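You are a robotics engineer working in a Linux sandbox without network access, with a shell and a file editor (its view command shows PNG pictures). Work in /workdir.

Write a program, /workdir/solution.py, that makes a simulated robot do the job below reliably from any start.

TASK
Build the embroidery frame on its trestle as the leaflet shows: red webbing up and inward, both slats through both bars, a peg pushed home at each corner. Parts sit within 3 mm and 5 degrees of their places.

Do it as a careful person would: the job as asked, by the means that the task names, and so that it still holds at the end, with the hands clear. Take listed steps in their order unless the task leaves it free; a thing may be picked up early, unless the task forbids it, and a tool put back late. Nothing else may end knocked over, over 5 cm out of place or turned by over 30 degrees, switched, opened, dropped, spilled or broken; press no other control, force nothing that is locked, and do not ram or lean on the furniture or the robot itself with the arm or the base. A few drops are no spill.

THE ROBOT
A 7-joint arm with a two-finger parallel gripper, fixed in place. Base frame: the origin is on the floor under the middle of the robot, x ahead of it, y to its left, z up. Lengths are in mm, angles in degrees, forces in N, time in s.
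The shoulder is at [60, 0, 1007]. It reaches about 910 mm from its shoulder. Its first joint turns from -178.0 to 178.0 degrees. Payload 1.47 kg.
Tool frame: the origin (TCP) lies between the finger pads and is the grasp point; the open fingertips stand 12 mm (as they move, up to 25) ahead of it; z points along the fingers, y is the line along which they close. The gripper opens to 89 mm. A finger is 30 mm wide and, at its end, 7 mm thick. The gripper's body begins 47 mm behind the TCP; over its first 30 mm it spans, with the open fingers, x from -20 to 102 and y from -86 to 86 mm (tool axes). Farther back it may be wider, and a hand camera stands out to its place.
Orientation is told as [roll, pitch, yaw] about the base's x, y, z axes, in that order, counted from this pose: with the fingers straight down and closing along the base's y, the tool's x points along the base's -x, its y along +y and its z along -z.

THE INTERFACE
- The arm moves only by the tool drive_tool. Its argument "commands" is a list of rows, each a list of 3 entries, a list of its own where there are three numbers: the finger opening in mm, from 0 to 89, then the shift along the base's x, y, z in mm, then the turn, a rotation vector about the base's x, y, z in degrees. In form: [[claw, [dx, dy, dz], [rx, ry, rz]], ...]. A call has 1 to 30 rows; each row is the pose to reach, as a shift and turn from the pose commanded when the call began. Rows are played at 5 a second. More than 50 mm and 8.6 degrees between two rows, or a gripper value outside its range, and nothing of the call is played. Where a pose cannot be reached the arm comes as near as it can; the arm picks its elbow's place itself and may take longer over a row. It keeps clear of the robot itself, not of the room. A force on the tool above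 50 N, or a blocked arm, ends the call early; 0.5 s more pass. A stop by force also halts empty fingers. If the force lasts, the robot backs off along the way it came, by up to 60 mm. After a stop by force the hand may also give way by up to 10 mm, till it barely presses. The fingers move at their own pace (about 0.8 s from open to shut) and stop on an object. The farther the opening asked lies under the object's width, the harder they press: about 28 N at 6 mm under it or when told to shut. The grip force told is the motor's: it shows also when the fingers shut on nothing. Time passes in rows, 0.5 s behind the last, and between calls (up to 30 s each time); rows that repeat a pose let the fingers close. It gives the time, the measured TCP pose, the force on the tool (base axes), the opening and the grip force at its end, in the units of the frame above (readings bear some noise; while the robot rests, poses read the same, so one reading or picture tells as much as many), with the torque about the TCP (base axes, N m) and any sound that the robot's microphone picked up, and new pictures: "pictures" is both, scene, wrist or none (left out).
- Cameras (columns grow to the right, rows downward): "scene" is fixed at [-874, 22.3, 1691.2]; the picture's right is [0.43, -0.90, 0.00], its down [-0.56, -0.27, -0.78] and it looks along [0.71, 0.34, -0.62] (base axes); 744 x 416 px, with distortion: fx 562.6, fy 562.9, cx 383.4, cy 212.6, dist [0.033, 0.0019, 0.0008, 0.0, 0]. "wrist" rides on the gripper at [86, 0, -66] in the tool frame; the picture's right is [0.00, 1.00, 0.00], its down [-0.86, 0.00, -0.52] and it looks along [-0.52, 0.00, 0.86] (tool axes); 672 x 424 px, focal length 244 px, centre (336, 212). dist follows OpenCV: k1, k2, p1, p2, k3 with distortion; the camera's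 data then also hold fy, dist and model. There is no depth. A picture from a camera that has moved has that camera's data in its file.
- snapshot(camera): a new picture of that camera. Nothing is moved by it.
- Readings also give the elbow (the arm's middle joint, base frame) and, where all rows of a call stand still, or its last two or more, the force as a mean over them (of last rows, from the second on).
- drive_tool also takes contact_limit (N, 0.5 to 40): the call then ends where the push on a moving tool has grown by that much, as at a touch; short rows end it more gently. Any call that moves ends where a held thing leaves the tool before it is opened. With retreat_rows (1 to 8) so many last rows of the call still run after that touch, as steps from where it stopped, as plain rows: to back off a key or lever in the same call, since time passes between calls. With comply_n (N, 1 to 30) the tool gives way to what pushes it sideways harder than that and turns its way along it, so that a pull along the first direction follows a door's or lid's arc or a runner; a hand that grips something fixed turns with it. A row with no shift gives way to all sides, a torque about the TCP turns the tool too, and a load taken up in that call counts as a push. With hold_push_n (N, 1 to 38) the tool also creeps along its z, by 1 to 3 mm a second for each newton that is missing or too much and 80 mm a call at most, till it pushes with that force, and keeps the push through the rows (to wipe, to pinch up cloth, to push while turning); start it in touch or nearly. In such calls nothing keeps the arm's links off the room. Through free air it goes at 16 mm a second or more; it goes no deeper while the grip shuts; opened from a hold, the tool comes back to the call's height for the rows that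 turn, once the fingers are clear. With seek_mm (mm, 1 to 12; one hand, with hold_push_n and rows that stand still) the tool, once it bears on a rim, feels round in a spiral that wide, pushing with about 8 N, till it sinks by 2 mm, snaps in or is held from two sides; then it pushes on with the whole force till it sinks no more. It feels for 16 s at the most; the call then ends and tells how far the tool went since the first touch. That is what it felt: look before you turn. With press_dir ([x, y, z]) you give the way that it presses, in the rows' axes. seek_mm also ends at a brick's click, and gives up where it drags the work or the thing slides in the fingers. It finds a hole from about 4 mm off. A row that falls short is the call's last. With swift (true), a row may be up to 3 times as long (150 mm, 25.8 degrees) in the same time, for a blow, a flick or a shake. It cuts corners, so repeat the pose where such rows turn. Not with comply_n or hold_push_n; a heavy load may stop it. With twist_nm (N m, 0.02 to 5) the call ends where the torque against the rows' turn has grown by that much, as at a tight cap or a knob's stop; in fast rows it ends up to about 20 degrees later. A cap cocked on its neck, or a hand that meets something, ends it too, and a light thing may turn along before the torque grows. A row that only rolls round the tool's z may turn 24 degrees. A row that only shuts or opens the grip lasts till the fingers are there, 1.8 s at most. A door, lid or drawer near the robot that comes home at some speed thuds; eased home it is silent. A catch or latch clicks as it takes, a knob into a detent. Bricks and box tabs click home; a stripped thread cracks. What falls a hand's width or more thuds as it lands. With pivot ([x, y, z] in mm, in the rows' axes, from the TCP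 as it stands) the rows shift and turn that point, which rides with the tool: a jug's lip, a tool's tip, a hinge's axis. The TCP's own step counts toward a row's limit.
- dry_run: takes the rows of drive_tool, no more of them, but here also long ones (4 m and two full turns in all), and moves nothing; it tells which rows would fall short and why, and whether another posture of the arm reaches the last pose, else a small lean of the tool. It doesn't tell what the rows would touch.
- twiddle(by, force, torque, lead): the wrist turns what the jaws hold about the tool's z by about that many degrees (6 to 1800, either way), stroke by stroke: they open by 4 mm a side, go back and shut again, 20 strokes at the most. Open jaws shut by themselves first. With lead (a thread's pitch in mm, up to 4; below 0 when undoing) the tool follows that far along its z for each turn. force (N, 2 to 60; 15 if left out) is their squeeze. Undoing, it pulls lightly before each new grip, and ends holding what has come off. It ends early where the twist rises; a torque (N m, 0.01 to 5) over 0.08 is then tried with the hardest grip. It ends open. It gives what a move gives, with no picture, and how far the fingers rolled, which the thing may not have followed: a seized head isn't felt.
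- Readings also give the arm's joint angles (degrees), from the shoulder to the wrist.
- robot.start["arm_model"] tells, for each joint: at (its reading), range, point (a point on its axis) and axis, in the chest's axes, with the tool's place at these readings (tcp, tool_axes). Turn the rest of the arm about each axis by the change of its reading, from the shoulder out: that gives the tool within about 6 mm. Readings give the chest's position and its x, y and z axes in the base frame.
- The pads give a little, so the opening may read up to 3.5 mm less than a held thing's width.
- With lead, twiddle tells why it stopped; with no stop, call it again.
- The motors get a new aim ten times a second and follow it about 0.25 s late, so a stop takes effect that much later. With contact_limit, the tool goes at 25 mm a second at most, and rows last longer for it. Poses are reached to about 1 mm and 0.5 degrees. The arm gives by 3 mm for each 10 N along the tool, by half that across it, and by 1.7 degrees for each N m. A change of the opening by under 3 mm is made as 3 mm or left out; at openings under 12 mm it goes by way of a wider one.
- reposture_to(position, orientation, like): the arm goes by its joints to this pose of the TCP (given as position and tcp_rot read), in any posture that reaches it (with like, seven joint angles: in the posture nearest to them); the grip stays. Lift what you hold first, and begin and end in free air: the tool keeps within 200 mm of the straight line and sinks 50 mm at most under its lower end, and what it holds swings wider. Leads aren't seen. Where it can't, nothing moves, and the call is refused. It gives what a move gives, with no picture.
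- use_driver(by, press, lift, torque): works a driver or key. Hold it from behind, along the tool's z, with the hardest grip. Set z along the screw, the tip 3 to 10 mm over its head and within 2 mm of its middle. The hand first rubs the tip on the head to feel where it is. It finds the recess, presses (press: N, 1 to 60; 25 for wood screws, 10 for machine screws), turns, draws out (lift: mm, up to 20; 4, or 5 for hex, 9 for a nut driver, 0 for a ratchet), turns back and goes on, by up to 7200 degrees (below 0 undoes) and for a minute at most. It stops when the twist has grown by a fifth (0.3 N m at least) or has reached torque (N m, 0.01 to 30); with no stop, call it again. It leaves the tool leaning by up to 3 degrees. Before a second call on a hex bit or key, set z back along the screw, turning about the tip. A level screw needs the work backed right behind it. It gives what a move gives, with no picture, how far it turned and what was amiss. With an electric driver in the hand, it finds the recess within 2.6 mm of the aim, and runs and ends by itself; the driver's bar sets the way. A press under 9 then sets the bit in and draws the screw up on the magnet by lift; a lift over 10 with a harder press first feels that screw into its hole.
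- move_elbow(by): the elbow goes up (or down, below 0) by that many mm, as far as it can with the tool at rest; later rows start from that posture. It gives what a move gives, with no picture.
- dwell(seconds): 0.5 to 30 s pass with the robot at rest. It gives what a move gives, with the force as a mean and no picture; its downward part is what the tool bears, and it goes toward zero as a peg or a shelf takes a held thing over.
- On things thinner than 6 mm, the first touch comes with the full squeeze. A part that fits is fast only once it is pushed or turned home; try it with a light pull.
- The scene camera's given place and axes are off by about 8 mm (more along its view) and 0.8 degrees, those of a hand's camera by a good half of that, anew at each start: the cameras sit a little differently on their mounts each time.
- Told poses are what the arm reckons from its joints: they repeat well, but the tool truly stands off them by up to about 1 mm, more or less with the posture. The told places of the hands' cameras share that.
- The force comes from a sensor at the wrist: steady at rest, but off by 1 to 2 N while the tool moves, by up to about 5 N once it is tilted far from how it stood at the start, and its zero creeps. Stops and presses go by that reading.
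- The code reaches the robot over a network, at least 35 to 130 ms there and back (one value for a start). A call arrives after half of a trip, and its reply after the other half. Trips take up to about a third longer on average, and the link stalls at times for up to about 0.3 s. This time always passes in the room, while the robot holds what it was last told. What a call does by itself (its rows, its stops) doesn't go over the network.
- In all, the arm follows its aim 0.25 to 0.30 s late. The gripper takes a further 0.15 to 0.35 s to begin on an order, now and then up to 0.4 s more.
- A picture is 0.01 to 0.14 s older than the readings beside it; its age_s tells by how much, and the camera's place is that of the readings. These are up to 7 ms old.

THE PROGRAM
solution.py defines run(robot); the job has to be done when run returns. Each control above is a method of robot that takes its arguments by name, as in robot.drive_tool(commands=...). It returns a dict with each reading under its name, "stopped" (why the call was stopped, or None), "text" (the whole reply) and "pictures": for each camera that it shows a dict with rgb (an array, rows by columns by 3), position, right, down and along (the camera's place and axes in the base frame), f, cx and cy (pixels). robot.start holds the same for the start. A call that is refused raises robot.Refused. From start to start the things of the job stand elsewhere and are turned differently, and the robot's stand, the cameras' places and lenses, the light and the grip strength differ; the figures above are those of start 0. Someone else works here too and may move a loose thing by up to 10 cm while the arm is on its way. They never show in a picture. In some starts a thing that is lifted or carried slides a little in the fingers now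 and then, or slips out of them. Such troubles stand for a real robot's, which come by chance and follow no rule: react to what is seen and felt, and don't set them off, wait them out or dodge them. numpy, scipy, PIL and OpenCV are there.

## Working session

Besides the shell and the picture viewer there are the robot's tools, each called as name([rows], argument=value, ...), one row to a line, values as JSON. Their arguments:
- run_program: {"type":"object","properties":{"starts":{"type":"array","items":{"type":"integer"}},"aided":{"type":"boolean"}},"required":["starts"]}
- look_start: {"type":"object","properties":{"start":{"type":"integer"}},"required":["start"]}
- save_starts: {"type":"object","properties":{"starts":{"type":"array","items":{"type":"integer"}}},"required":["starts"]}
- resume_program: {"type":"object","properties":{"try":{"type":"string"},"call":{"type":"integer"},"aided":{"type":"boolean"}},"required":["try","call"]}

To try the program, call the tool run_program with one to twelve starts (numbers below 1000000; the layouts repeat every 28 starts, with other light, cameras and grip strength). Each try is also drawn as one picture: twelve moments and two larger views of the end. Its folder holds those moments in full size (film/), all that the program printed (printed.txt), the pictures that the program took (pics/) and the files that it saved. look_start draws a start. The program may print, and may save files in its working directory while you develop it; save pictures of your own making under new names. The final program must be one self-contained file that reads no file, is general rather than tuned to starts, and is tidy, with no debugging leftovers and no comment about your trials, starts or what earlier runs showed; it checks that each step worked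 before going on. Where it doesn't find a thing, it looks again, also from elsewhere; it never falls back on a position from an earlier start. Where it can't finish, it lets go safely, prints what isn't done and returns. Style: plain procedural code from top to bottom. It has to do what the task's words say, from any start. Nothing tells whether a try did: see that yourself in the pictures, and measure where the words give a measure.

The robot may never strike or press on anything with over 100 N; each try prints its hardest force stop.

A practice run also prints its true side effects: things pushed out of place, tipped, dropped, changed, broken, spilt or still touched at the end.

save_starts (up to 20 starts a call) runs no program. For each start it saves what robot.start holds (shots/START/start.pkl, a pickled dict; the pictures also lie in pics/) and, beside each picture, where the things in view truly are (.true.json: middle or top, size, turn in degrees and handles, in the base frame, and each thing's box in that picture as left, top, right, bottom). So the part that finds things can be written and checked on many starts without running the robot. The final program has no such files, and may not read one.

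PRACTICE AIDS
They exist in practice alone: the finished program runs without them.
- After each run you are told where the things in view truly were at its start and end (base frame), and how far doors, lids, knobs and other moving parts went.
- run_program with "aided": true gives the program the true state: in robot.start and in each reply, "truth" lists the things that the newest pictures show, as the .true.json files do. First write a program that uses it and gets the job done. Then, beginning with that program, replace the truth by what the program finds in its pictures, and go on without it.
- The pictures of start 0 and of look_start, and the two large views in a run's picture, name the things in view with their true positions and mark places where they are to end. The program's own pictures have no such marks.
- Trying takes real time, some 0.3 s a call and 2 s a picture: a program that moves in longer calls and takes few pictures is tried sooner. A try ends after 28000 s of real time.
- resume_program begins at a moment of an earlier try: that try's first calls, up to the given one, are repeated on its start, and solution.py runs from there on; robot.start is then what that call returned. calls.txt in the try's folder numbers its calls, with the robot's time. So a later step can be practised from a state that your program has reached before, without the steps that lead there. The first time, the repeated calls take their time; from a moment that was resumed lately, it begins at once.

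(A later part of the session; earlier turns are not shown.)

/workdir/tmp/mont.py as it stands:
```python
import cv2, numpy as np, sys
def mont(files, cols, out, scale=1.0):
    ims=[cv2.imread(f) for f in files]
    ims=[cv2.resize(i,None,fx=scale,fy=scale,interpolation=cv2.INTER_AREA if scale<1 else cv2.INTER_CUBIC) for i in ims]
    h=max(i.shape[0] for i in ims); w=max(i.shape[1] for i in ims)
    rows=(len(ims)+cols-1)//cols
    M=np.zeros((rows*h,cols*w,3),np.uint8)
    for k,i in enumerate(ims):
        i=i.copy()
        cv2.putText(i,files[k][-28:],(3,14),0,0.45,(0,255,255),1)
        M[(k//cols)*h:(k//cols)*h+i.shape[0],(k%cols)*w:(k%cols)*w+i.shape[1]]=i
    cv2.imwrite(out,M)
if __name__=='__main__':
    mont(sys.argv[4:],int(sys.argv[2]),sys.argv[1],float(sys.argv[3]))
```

View /workdir/tmp/m1.png

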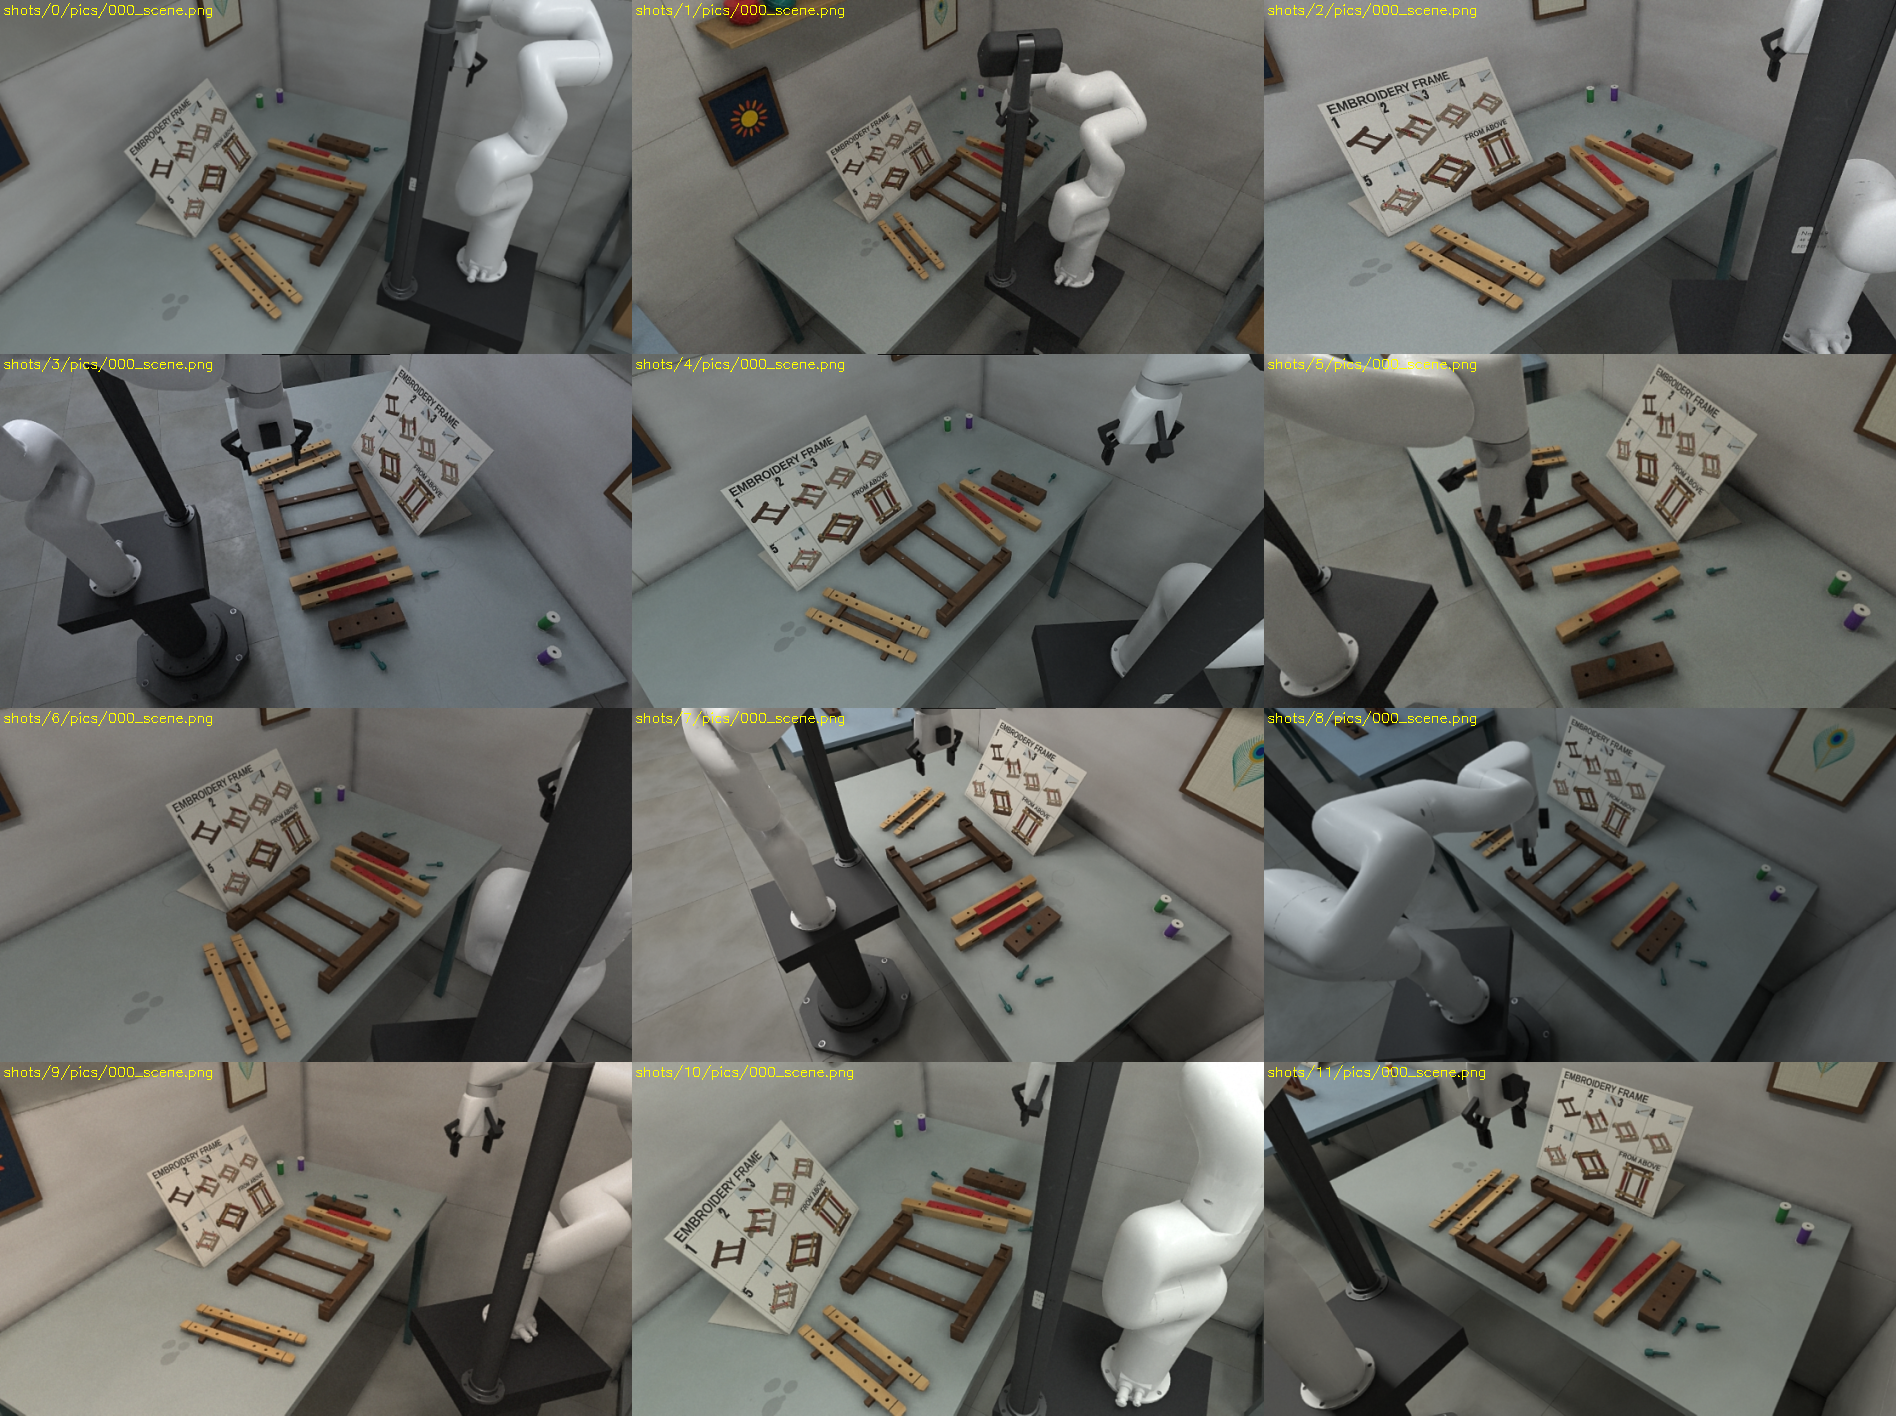

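```bash
cd /workdir; cat > lib0.py <<'E'
import numpy as np, cv2, pickle
from scipy.spatial.transform import Rotation as Rot
R0=np.diag([-1.,1.,-1.])
def rot_of(rpy): return Rot.from_euler('xyz',rpy,degrees=True).as_matrix()@R0
def rpy_of(R): return Rot.from_matrix(R@R0.T).as_euler('xyz',degrees=True)
def Rz(a): return Rot.from_euler('z',a,degrees=True).as_matrix()
def Ry(a): return Rot.from_euler('y',a,degrees=True).as_matrix()
def Rx(a): return Rot.from_euler('x',a,degrees=True).as_matrix()
S={}
def init(robot):
    S['r']=robot; S['p']=np.array(robot.start['position'],float); S['R']=rot_of(robot.start['tcp_rot']); S['g']=89.; S['last']=robot.start
def move(p=None,R=None,g=None,step=45.,astep=8.,pictures='none',**kw):
    p=S['p'] if p is None else np.array(p,float); R=S['R'] if R is None else R; g=S['g'] if g is None else g
    while True:
        d=p-S['p']; rv=Rot.from_matrix(R@S['R'].T).as_rotvec(degrees=True)
        n=max(1,int(np.ceil(max(np.linalg.norm(d)/step,np.linalg.norm(rv)/astep))))
        m=min(n,29)
        rows=[[g,list(d*(i+1)/n),list(rv*(i+1)/n)] for i in range(m)]
        rows.append(rows[-1])
        r=S['r'].drive_tool(commands=rows,pictures=pictures if m==n else 'none',**kw)
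        S['last']=r; S['g']=g
        if r['stopped']:
            print('STOP',r['text']); S['p']=np.array(r['position'],float); S['R']=rot_of(r['tcp_rot']); return r
        S['p']=S['p']+d*m/n; S['R']=Rot.from_rotvec(rv*m/n,degrees=True).as_matrix()@S['R']
        if m==n: return r
E
cat lib0.py > solution.py; cat >> solution.py <<'E'
def run(robot):
    init(robot)
    print(robot.start.keys())
    def look(cam,yaw,pitch):
        # pitch: angle of camera axis from straight down, toward heading yaw
        R=Rz(yaw)@Ry(-(pitch-31.1))@R0
        p=np.array(cam)-R@np.array([86,0,-66.])
        r=move(p,R,pictures='wrist')
        print(cam,yaw,pitch,r['position'],r['tcp_rot'],r['joint angles'])
        return r
    move([250,400,1060])
    r=look([-50,480,1100],90,31)
    print(r['text'])
    look([-50,560,1050],90,55)
    look([-150,640,1040],90,55)
    look([-50,640,1040],90,55)
    look([50,640,1040],90,55)
    look([-50,500,1050],90,0)
    look([-50,500,1000],90,10)
    look([-230,500,1000],90,10)
    look([-230,450,920],90,20)
    look([-230,500,1000],90,10)
    look([240,500,1000],90,10)
    look([380,500,1000],90,10)
    look([380,400,900],90,25)
    look([380,400,1000],90,25)
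    look([100,450,1000],0,31)
    look([60,430,870],0,45)
    look([60,430,1000],0,31)
E
```

```text
(no output)
```

run_program(starts=[0], aided=true)

```text
start 0: the program ran to its end; ended at 33 s after 18 calls; force stops 0; side effects: none; picture: runs/003_start0/film.png
truly, at the start (base frame, mm): frame bar middle [187.0, 530.0, 755.0], turned 4.0 degrees; frame slat middle [-263.0, 532.0, 755.0], turned 67.0 degrees; frame bar middle [290.0, 628.0, 755.0], turned -1.0 degrees; frame slat middle [-204.0, 506.0, 755.0], turned 67.0 degrees; corner peg middle [430.0, 416.0, 747.0], turned -147.0 degrees; corner peg middle [347.0, 453.0, 747.0], turned 6.0 degrees; corner peg middle [392.0, 664.0, 747.0], turned -79.0 degrees; corner peg middle [334.0, 502.0, 747.0], turned 138.0 degrees; corner peg block middle [380.0, 536.0, 755.0], turned 0.0 degrees
truly, at the end (base frame, mm): frame bar middle [187.0, 530.0, 755.0], turned 4.0 degrees; frame slat middle [-263.0, 532.0, 755.0], turned 67.0 degrees; frame bar middle [290.0, 628.0, 755.0], turned -1.0 degrees; frame slat middle [-204.0, 506.0, 755.0], turned 67.0 degrees; corner peg middle [430.0, 416.0, 747.0], turned -147.0 degrees; corner peg middle [347.0, 453.0, 747.0], turned 6.0 degrees; corner peg middle [334.0, 502.0, 747.0], turned 138.0 degrees; slat rest middle [-233.0, 519.0, 746.0], turned -23.0 degrees; corner peg block middle [380.0, 536.0, 755.0], turned 0.0 degrees; leaflet middle [5.0, 856.0, 873.0], turned 7.0 degrees
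dict_keys(['stopped', 'text', 'clock', 'position', 'tcp_rot', 'ft_force', 'ft_torque', 'finger_gap', 'grasp_force', 'joint angles', 'elbow', 'chest position', 'chest axes', 'truth', 'pictures', 'arm_model'])
[-50, 480, 1100] 90 31 [-51.0, 566.0, 1033.9] [0.0, 0.3, 89.8] [83.5, 21.7, 22.7, 79.4, -8.2, 80.8, -163.6]
clock: 5.2
position: [-51.0, 566.0, 1033.9]
tcp_rot: [0.0, 0.3, 89.8]
ft_force: [0.5, -0.2, 0.5]
ft_torque: [0.03, 0.08, 0.0]
finger_gap: 88.8
grasp_force: 0.2
joint angles: [83.5, 21.7, 22.7, 79.4, -8.2, 80.8, -163.6]
elbow: [57.2, 154.0, 1260.9]
joints allow a turn about the tool's z of: [350.0, -10.0]
chest position: [0.1, -0.0, 1006.9]
chest axes: [[1.0, 0.0001, 0.0], [-0.0001, 1.0, 0.0], [0.0, 0.0, 1.0]]
[-50, 560, 1050] 90 55 [-51.0, 665.4, 1024.7] [0.0, -23.8, 90.1] [83.1, 23.2, 21.6, 86.9, -17.2, 48.9, -159.9]
[-150, 640, 1040] 90 55 [-150.8, 745.2, 1012.6] [0.0, -23.7, 90.1] [100.7, 53.5, 19.0, 39.0, -24.8, 67.2, -155.6]
[-50, 640, 1040] 90 55 [-49.7, 745.3, 1014.4] [0.1, -23.9, 90.0] [89.0, 43.0, 18.9, 57.4, -19.9, 58.3, -162.6]
[50, 640, 1040] 90 55 [49.8, 745.1, 1014.6] [0.1, -23.9, 90.0] [78.3, 40.4, 21.2, 62.3, -17.2, 55.7, -171.4]
[-50, 500, 1050] 90 0 [-50.0, 539.6, 949.2] [0.1, 31.0, 90.1] [89.8, 53.6, 23.7, 41.8, -10.1, 116.9, -162.8]
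[-50, 500, 1000] 90 10 [-50.0, 556.8, 907.6] [-0.2, 21.3, 90.0] [86.4, 43.6, 22.2, 65.0, -9.7, 94.6, -163.3]
[-230, 500, 1000] 90 10 [-218.0, 555.7, 908.0] [-0.1, 21.0, 89.8] [108.8, 67.5, 22.7, 21.3, -10.9, 111.2, -150.9]
[-230, 450, 920] 90 20 [-219.0, 519.3, 838.5] [0.1, 11.1, 90.3] [88.3, 45.7, 40.1, 81.7, -22.8, 72.1, -139.8]
[-230, 500, 1000] 90 10 [-218.1, 555.5, 907.2] [0.0, 21.0, 89.9] [105.5, 67.0, 35.3, 24.9, -21.3, 110.3, -148.2]
[240, 500, 1000] 90 10 [252.9, 554.4, 906.9] [0.0, 20.9, 89.8] [44.5, 64.8, 71.7, 53.6, -57.4, 112.2, -175.1]
[380, 500, 1000] 90 10 [277.2, 554.1, 907.1] [0.1, 20.9, 89.7] [45.2, 81.3, 106.1, 47.7, -92.4, 128.6, -175.3]
[380, 400, 900] 90 25 [277.1, 475.4, 824.9] [0.1, 6.0, 89.6] [9.3, 99.3, 107.3, 102.4, -93.4, 114.3, -159.3]
[380, 400, 1000] 90 25 [276.7, 475.8, 925.0] [0.2, 6.1, 89.6] [13.7, 90.5, 115.7, 95.4, -85.4, 121.3, -158.9]
[100, 450, 1000] 0 31 [82.8, 447.0, 933.3] [0.3, 0.0, -0.4] [17.6, 88.7, 115.5, 118.2, -76.4, 111.4, -40.9]
[60, 430, 870] 0 45 [56.4, 427.5, 826.5] [0.3, -13.8, -0.4] [20.8, 88.5, 101.1, 128.7, -89.2, 109.4, -31.3]
[60, 430, 1000] 0 31 [42.7, 427.5, 933.2] [0.1, 0.1, -0.1] [19.9, 88.7, 116.1, 122.0, -74.4, 111.0, -34.8]
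```

```bash
cd /workdir; ls runs/003_start0 runs/003_start0/pics; cat runs/003_start0/calls.txt | cut -c1-300; python3 tmp/mont.py tmp/m1.png 3 1 $(ls runs/003_start0/pics/*wrist.png | head -10|tail -9);python3 tmp/mont.py tmp/m2.png 3 1 $(ls runs/003_start0/pics/*wrist.png | tail -8)
```

```text
runs/003_start0:
calls.txt
film
film.png
pics
printed.txt
solution.py

runs/003_start0/pics:
000_scene.json
000_scene.png
000_wrist.json
000_wrist.png
002_wrist.json
002_wrist.png
004_wrist.json
004_wrist.png
005_wrist.json
005_wrist.png
006_wrist.json
006_wrist.png
007_wrist.json
007_wrist.png
009_wrist.json
009_wrist.png
010_wrist.json
010_wrist.png
011_wrist.json
011_wrist.png
013_wrist.json
013_wrist.png
014_wrist.json
014_wrist.png
015_wrist.json
015_wrist.png
017_wrist.json
017_wrist.png
018_wrist.json
018_wrist.png
019_wrist.json
019_wrist.png
020_wrist.json
020_wrist.png
022_wrist.json
022_wrist.png
023_wrist.json
023_wrist.png
1 2.0 s drive_tool
2 5.2 s drive_tool
3 6.6 s drive_tool
4 8.1 s drive_tool
5 9.7 s drive_tool
6 11.2 s drive_tool
7 13.5 s drive_tool
8 14.9 s drive_tool
9 16.4 s drive_tool
10 18.0 s drive_tool
11 19.6 s drive_tool
12 22.7 s drive_tool
13 23.8 s drive_tool
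14 25.2 s drive_tool
15 26.6 s drive_tool
16 29.9 s drive_tool
17 31.4 s drive_tool
18 32.8 s drive_tool
```

View /workdir/tmp/m1.png

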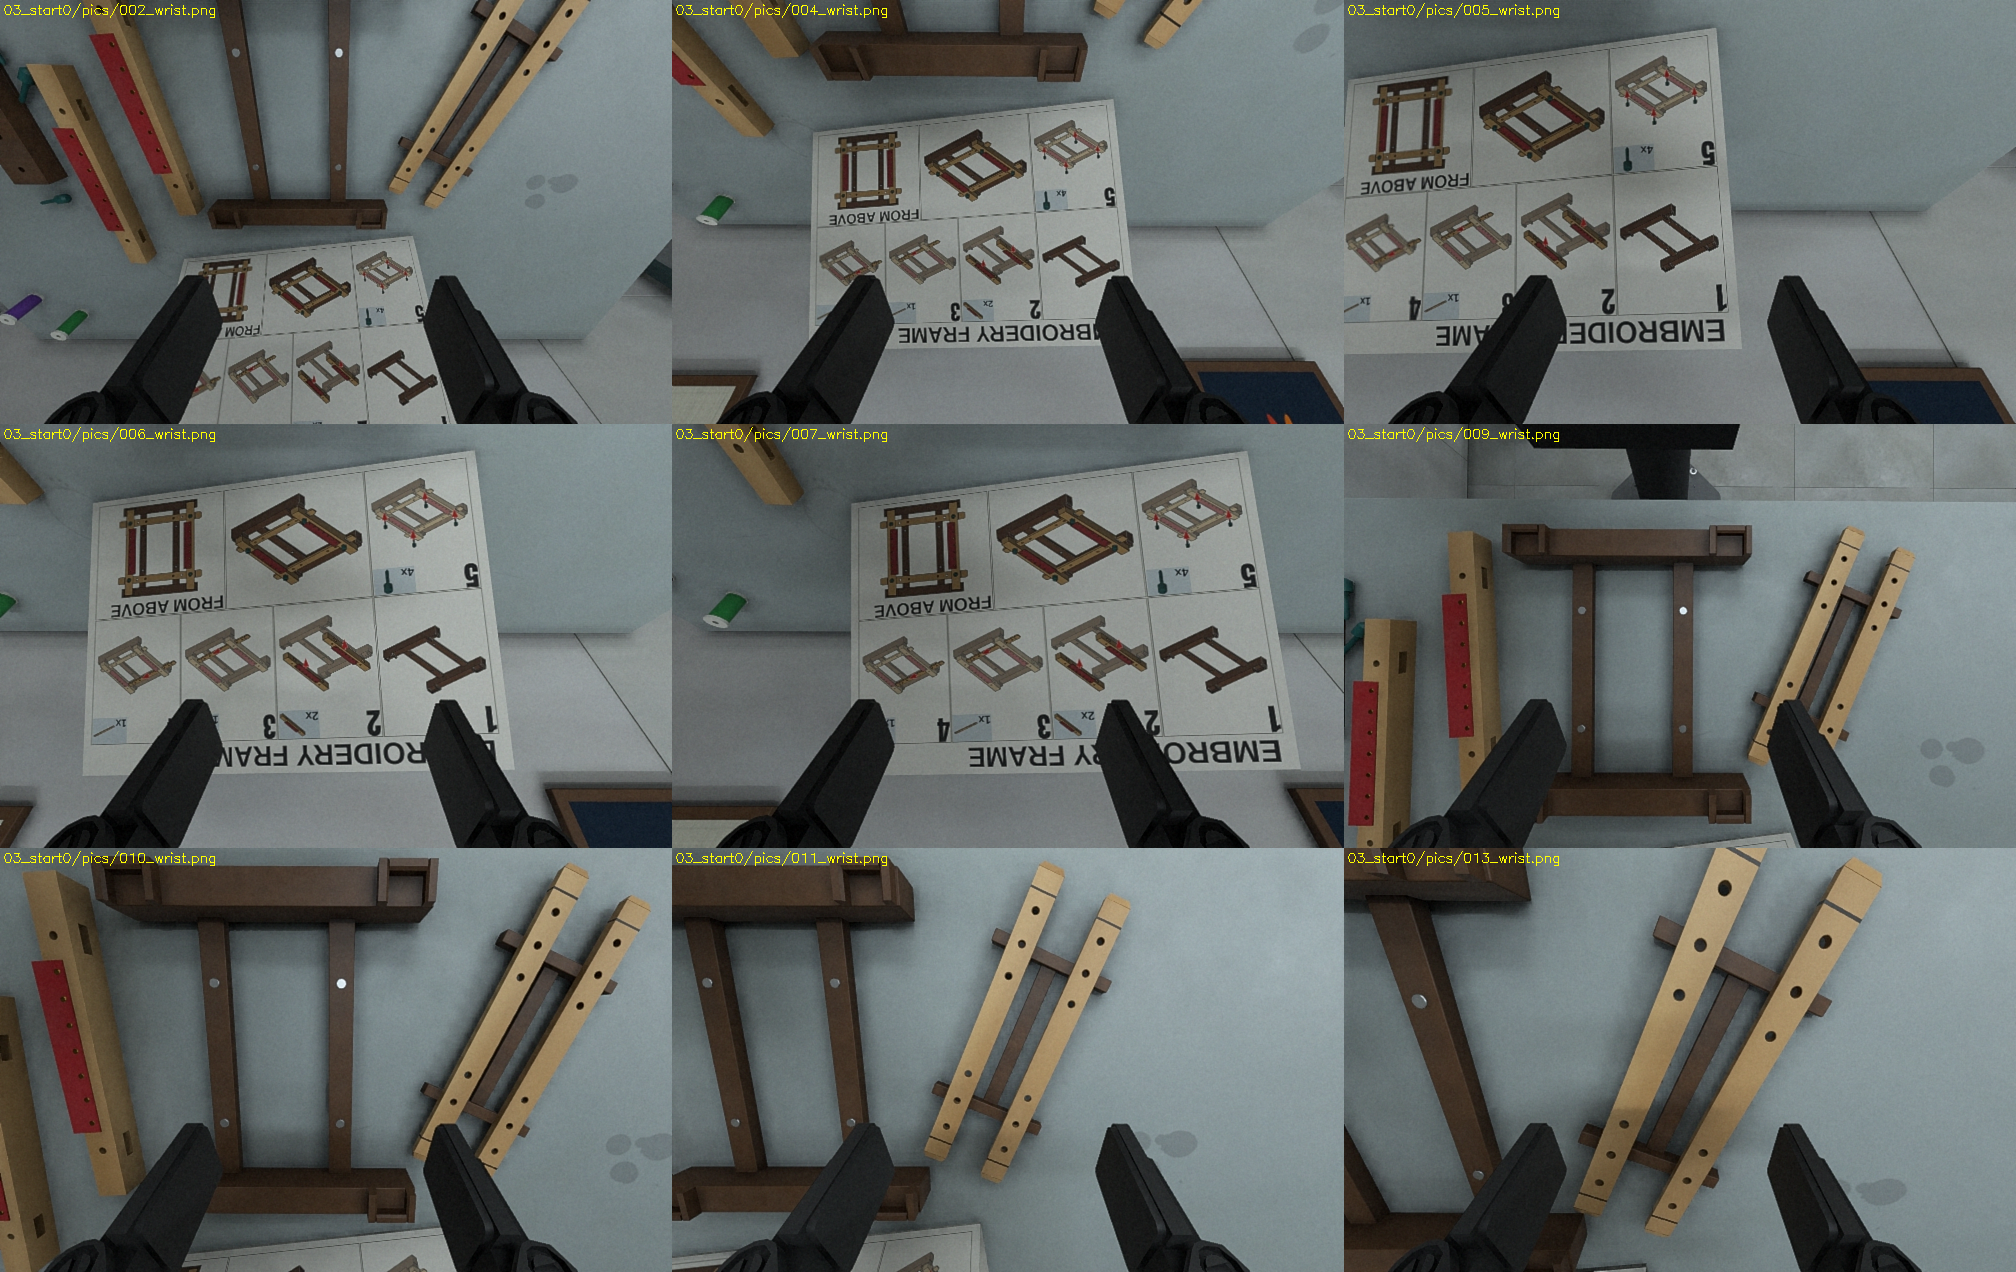

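View /workdir/runs/003_start0/film.png

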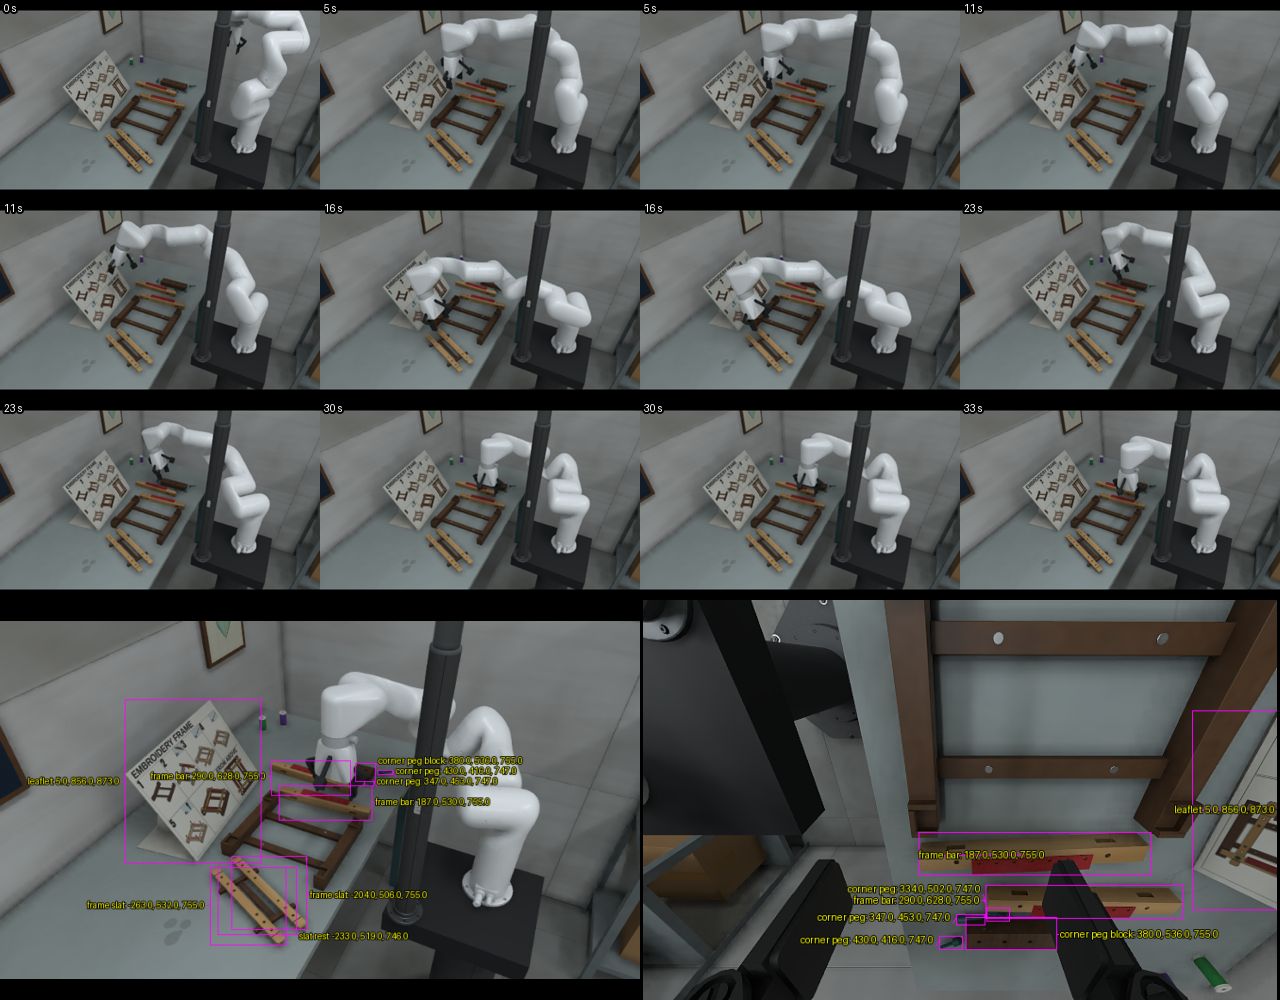

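```bash
cd /workdir; python3 - <<'E'
import cv2
im=cv2.imread('runs/003_start0/pics/007_wrist.png')
im=cv2.rotate(im[20:360,170:640],cv2.ROTATE_180)
im=cv2.resize(im,None,fx=4,fy=4,interpolation=cv2.INTER_CUBIC)
cv2.imwrite('tmp/a.png',cv2.convertScaleAbs(im,alpha=1.6))
E
```

```text
(no output)
```

View /workdir/tmp/a.png

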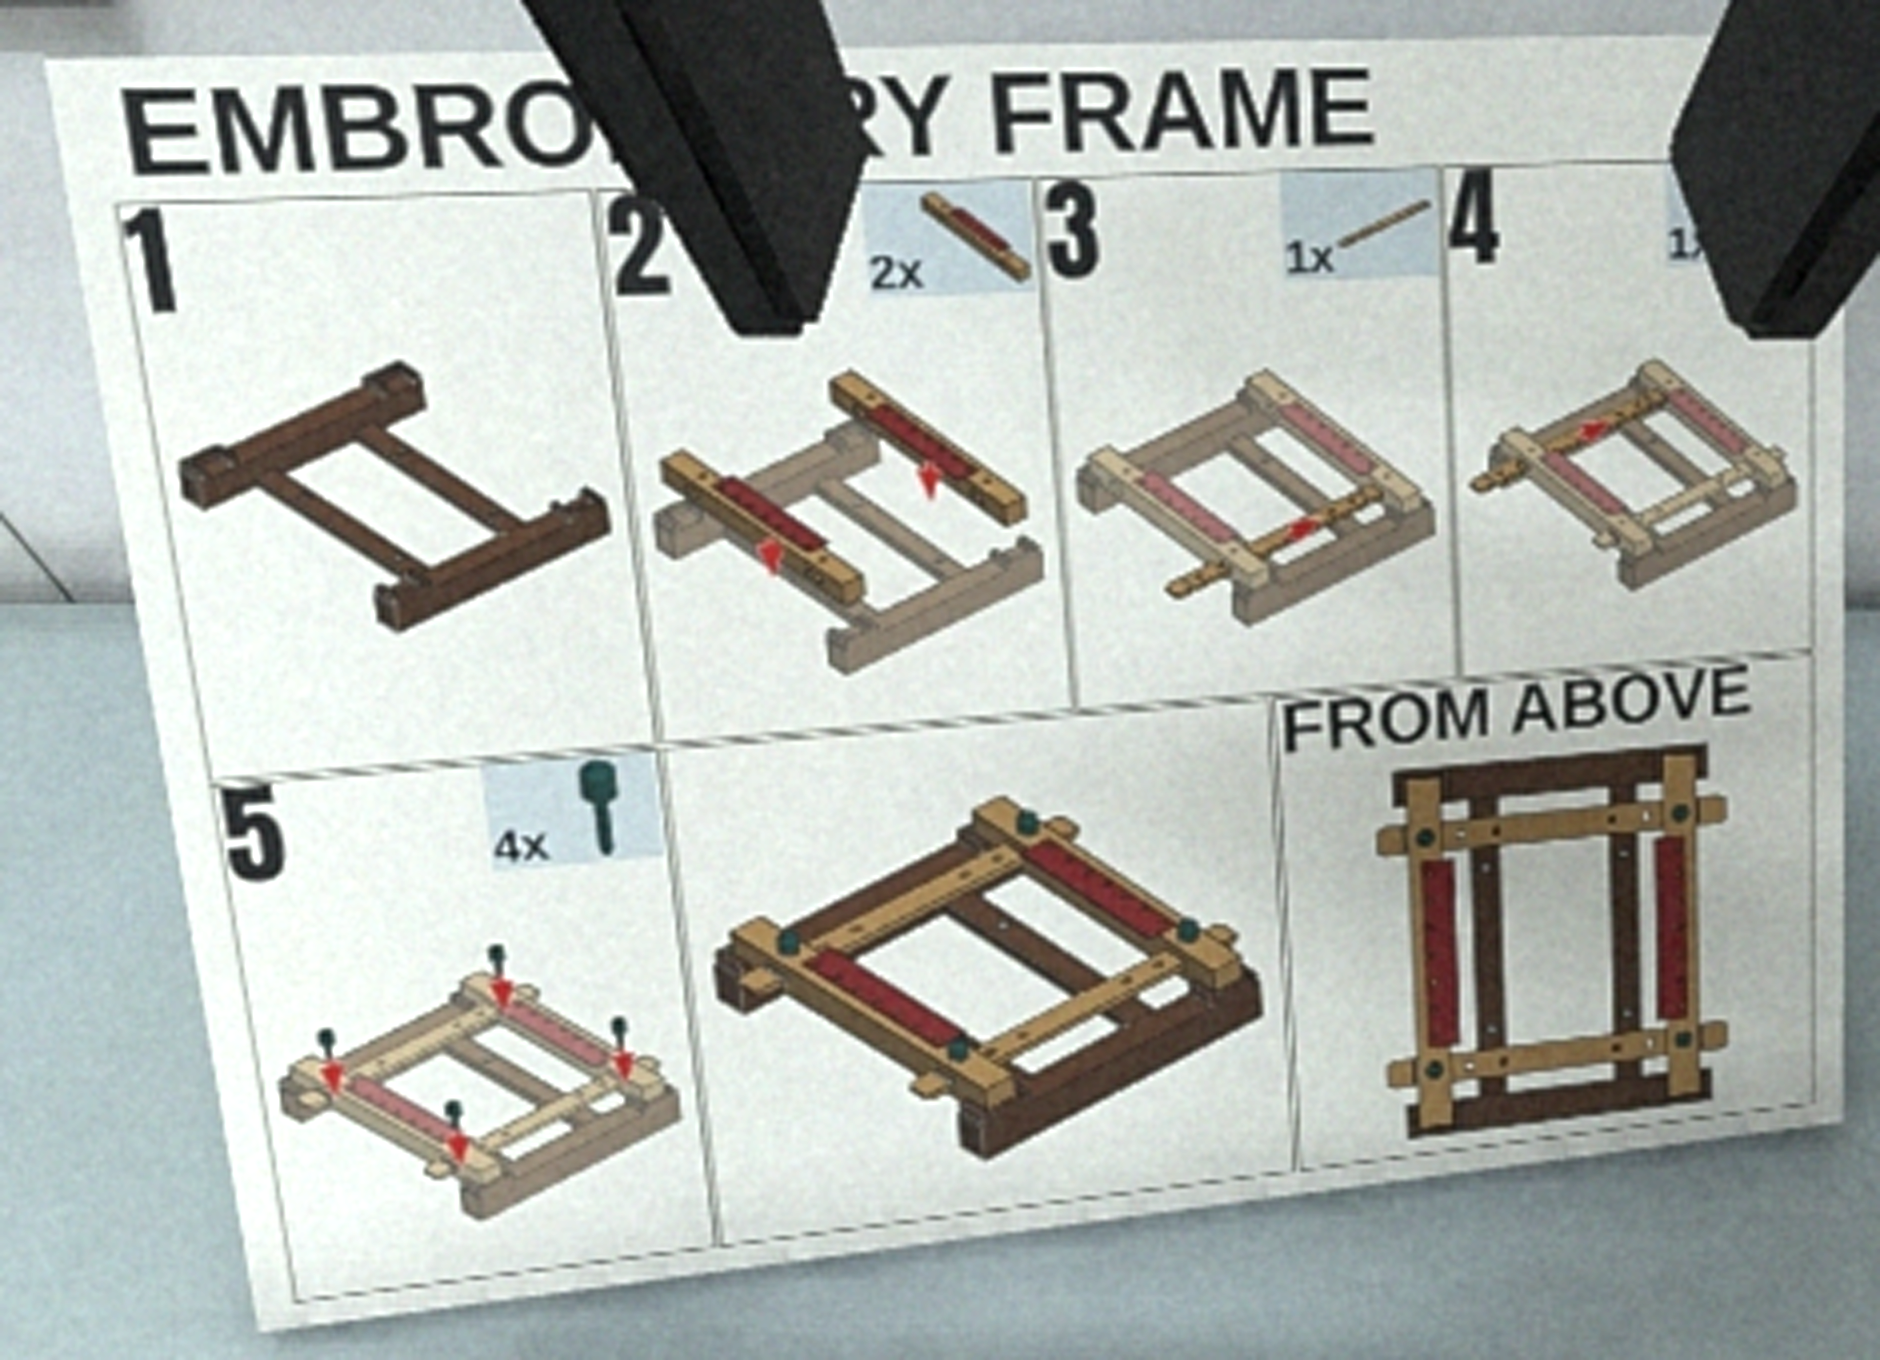

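View /workdir/tmp/m2.png

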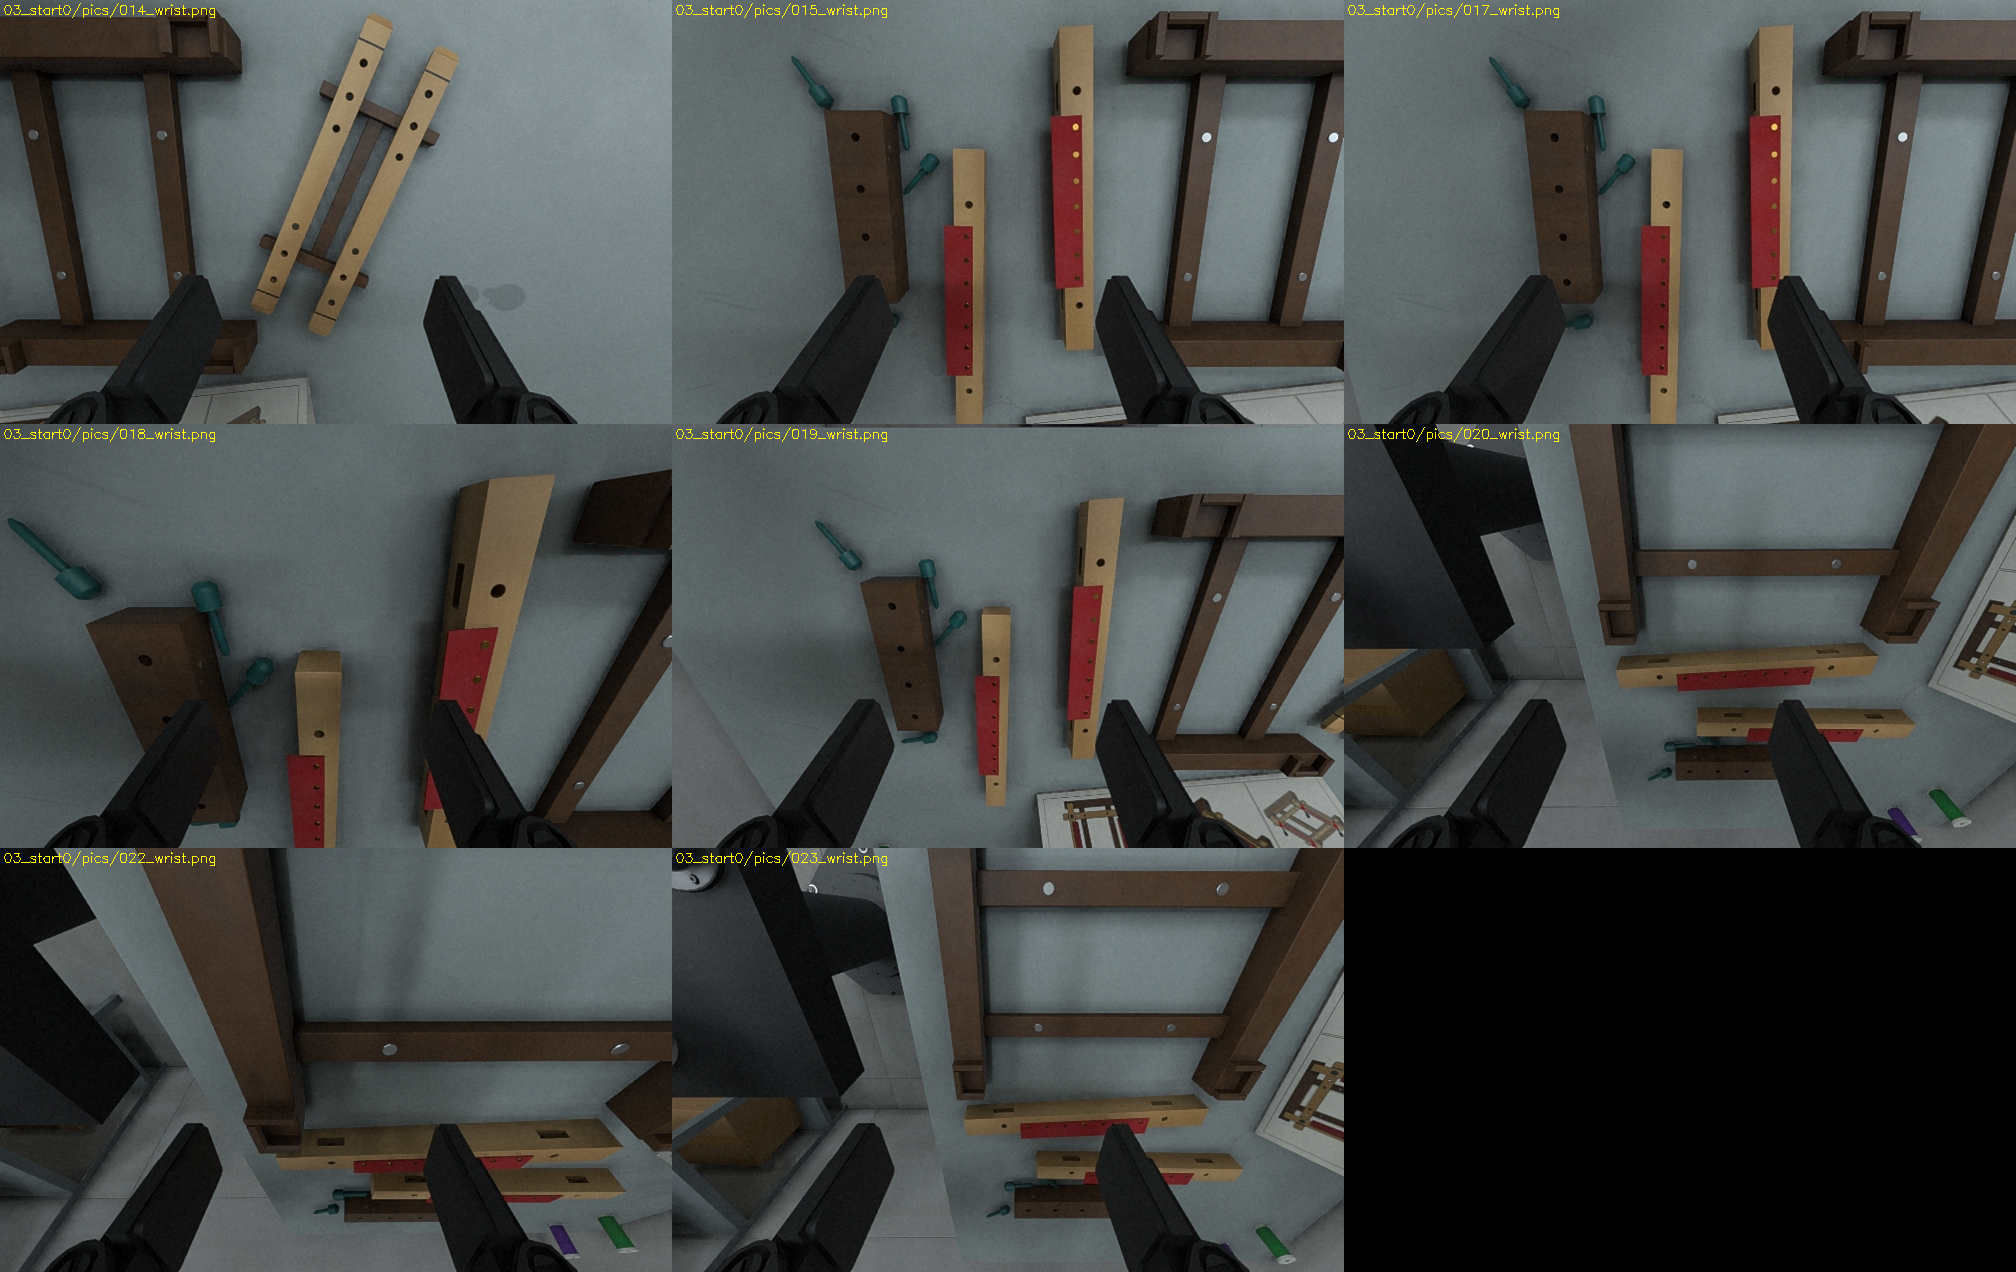

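```bash
cd /workdir
cat >> lib0.py <<'E'

def arm_of(start):
    m=start['arm_model']; c=np.array(start['chest position'])
    return dict(at=np.array(m['at']),lim=np.array(m['range']),pt=np.array(m['point'])+c,ax=np.array(m['axis'])/np.linalg.norm(m['axis'],axis=1)[:,None],tcp=np.array(m['tcp'])+c,R=np.array(m['tool_axes']).T)
def axrot(a,t):
    K=np.array([[0,-a[2],a[1]],[a[2],0,-a[0]],[-a[1],a[0],0]])
    return np.eye(3)+np.sin(t)*K+(1-np.cos(t))*K@K
def fk(A,q):
    R=np.eye(3); t=np.zeros(3); P=[];X=[]
    for i in range(7):
        P.append(R@A['pt'][i]+t); X.append(R@A['ax'][i])
        r=axrot(A['ax'][i],np.radians(q[i]-A['at'][i]))
        t=t+R@(A['pt'][i]-r@A['pt'][i]); R=R@r
    return R@A['tcp']+t,R@A['R'],np.array(P),np.array(X)
def ik(A,p,R,q0,it=40):
    q=np.array(q0,float)
    W=np.array([1,1,.3,1,1,1,1.])
    for k in range(it):
        t,Q,P,X=fk(A,q)
        e=np.r_[p-t,200*Rot.from_matrix(R@Q.T).as_rotvec()]
        if np.linalg.norm(e)<.05: break
        J=np.c_[np.cross(X,t-P),200*X].T*W
        d=W*(J.T@np.linalg.solve(J@J.T+100*np.eye(6),e))
        d=np.degrees(d); d*=min(1,20/np.abs(d).max())
        q=q+d; q[6]=(q[6]+180)%360-180
        q[:6]=np.clip(q[:6],A['lim'][:6,0]+3,A['lim'][:6,1]-3)
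    return q,np.linalg.norm(e)
def seed(p,R):
    b=np.degrees(np.arctan2(p[1],p[0]-60)); yaw=np.degrees(np.arctan2(-R[0,1],R[1,1]))
    return [b,20,0,90,0,70,(b-yaw)%360-180]
E
cat lib0.py > solution.py; cat >> solution.py <<'E'
def run(robot):
    init(robot); A=arm_of(robot.start)
    def look(cam,head,pitch,rep=False):
        # camera at cam, looking 'pitch' from straight down toward heading 'head'
        R=Rz(head)@Ry(-(pitch-31.1))@R0
        p=np.array(cam)-R@np.array([86,0,-66.])
        q,e=ik(A,p,R,seed(p,R))
        if rep:
            r=robot.reposture_to(position=list(p),orientation=list(rpy_of(R)),like=list(q)); print(r['text'])
            S['p']=p;S['R']=R
            r=robot.snapshot(camera='wrist'); print(r.keys())
        else:
            r=move(p,R,pictures='wrist')
        print(cam,head,pitch,p.round(1),r.get('position'),r.get('tcp_rot'),r.get('joint angles'),q.round(1),round(e,2), r.get('clock'))
        return r
    look([0,560,1100],-90,0,True)
    look([-10,560,1020],-90,0)
    look([-10,640,1020],-90,20)
    look([-10,560,1000],180,20)
    look([60,530,1000],180,31,True)
    look([-70,530,1000],0,31,True)
    look([0,400,920],0,31)
    look([50,400,900],0,20)
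    look([90,410,900],-90,0)
    look([-110,410,900],-90,0)
    look([-110,680,900],-90,0)
    look([90,680,900],-90,0)
    look([90,720,900],-90,25)
    look([90,720,1000],-90,25)
    look([-230,540,1000],-90,0)
    look([-280,440,870],-90,0)
    look([-280,440,870],-45,20)
    look([-280,440,1000],-45,20)
    look([190,540,1000],-90,0)
    look([190,440,880],-90,0)
    look([100,440,880],0,35)
    look([100,440,1000],0,35)
    look([380,500,1000],-90,0)
    look([430,440,860],-90,0)
    look([430,460,860],-90,25)
    look([380,430,870],-40,15)
    look([380,430,1050],-40,15)
    look([100,420,1100],-90,60)
    look([-100,420,1100],-90,60)
    r=robot.dry_run(commands=[[89,[-300,300,-300],[0,0,0]],[89,[-300,0,-300],[0,0,0]]]); print(r)
E
```

```text
(no output)
```

run_program(starts=[0], aided=true)

```text
start 0: the program ran to its end; ended at 64 s after 33 calls; force stops 1, the hardest at 70 N; side effects: none; picture: runs/004_start0/film.png
truly, at the start (base frame, mm): frame bar middle [187.0, 530.0, 755.0], turned 4.0 degrees; frame slat middle [-263.0, 532.0, 755.0], turned 67.0 degrees; frame bar middle [290.0, 628.0, 755.0], turned -1.0 degrees; frame slat middle [-204.0, 506.0, 755.0], turned 67.0 degrees; corner peg middle [430.0, 416.0, 747.0], turned -147.0 degrees; corner peg middle [347.0, 453.0, 747.0], turned 6.0 degrees; corner peg middle [392.0, 664.0, 747.0], turned -79.0 degrees; corner peg middle [334.0, 502.0, 747.0], turned 138.0 degrees; corner peg block middle [380.0, 536.0, 755.0], turned 0.0 degrees
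truly, at the end (base frame, mm): frame bar middle [187.0, 530.0, 755.0], turned 4.0 degrees; frame slat middle [-261.0, 472.0, 755.0], turned 64.0 degrees; frame bar middle [290.0, 628.0, 755.0], turned -1.0 degrees; frame slat middle [-238.0, 465.0, 755.0], turned 64.0 degrees; corner peg middle [430.0, 416.0, 747.0], turned -147.0 degrees; corner peg middle [347.0, 453.0, 747.0], turned 6.0 degrees; corner peg middle [392.0, 664.0, 747.0], turned -79.0 degrees; corner peg middle [334.0, 502.0, 747.0], turned 138.0 degrees; slat rest middle [-233.0, 458.0, 746.0], turned -26.0 degrees
 [50.1, 24.5, -5.5, 118.4, 11.6, 33.2, -54.6] [ 44.5  24.4   0.4 118.4   7.7  33.1 -51.5] 0.0 55.9
[380, 430, 870] -40 15 [429.3 388.7 782.7] [430.2, 388.4, 783.9] [0.5, 16.1, -39.7] [32.8, 29.3, 9.2, 110.5, 16.7, 44.0, -111.7] [  40.6   29.2    0.9  110.    22.    45.5 -114.8] 0.0 58.2
[380, 430, 1050] -40 15 [429.3 388.7 962.7] [430.2, 387.5, 963.1] [0.5, 16.1, -39.7] [30.7, 14.6, 10.4, 100.3, 14.4, 68.2, -105.1] [  39.8   14.7    0.3   99.7   16.9   69.2 -106.4] 0.0 59.8
[100, 420, 1100] -90 60 [ 100.   312.8 1083.8] [100.5, 312.0, 1084.8] [0.4, -28.8, -89.7] [47.1, -8.7, 34.8, 104.4, -0.2, 111.2, -10.2] [ 8.480e+01 -6.700e+00  1.000e-01  1.042e+02 -2.600e+00  1.113e+02
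 -5.400e+00] 0.05 62.4
[-100, 420, 1100] -90 60 [-100.   312.8 1083.8] [-98.8, 312.2, 1084.4] [0.2, -28.9, -89.6] [57.1, -2.9, 51.2, 99.0, 11.1, 110.4, 18.6] [110.   -1.7  -0.2  99.1  10.  109.8  20.9] 0.0 64.3
{'stopped': None, 'text': 'would fall short: row 1, 2 (row 1: the arm is stretched; short by 202.0 mm and 0.0 degrees; another posture of the arm reaches the last pose)', 'would fall short': 'row 1, 2 (row 1: the arm is stretched; short by 202.0 mm and 0.0 degrees; another posture of the arm reaches the last pose)', 'truth': [{'name': 'frame bar', 'centre': [187.0, 530.0, 755.0], 'size': [37.0, 300.0, 29.0], 'yaw': 4.0, 'tilt': 0, 'foot_top_z': [740.0, 769.0]}, {'name': 'frame slat', 'centre': [-261.0, 472.0, 755.0], 'size': [300.0, 24.0, 7.0], 'yaw': 64.0, 'tilt': 0, 'foot_top_z': [752.0, 759.0]}, {'name': 'frame bar', 'centre': [290.0, 628.0, 755.0], 'size': [37.0, 300.0, 29.0], 'yaw': -1.0, 'tilt': 0, 'foot_top_z': [740.0, 769.0]}, {'name': 'frame slat', 'centre': [-238.0, 465.0, 755.0], 'size': [300.0, 24.0, 7.0], 'yaw': 64.0, 'tilt': 0, 'foot_top_z': [752.0, 759.0]}, {'name': 'corner peg', 'centre': [430.0, 416.0, 747.0], 'size': [15.0, 15.0, 50.0], 'yaw': -147.0, 'tilt': 90, 'foot_top_z': [740.0, 755.0]}, {'name': 'corner peg', 'centre': [347.0, 453.0, 747.0], 'size': [15.0, 15.0, 50.0], 'yaw': 6.0, 'tilt': 90, 'foot_top_z': [738.0, 756.0]}, {'name': 'corner peg', 'centre': [392.0, 664.0, 747.0], 'size': [15.0, 15.0, 50.0], 'yaw': -79.0, 'tilt': 90, 'foot_top_z': [740.0, 755.0]}, {'name': 'corner peg', 'centre': [334.0, 502.0, 747.0], 'size': [15.0, 15.0, 50.0], 'yaw': 138.0, 'tilt': 90, 'foot_top_z': [737.0, 758.0]}, {'name': 'slat rest', 'centre': [-233.0, 458.0, 746.0], 'size': [120.0, 172.0, 12.0], 'yaw': -26.0, 'tilt': 0, 'foot_top_z': [740.0, 752.0]}],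 'pictures': {}}
```

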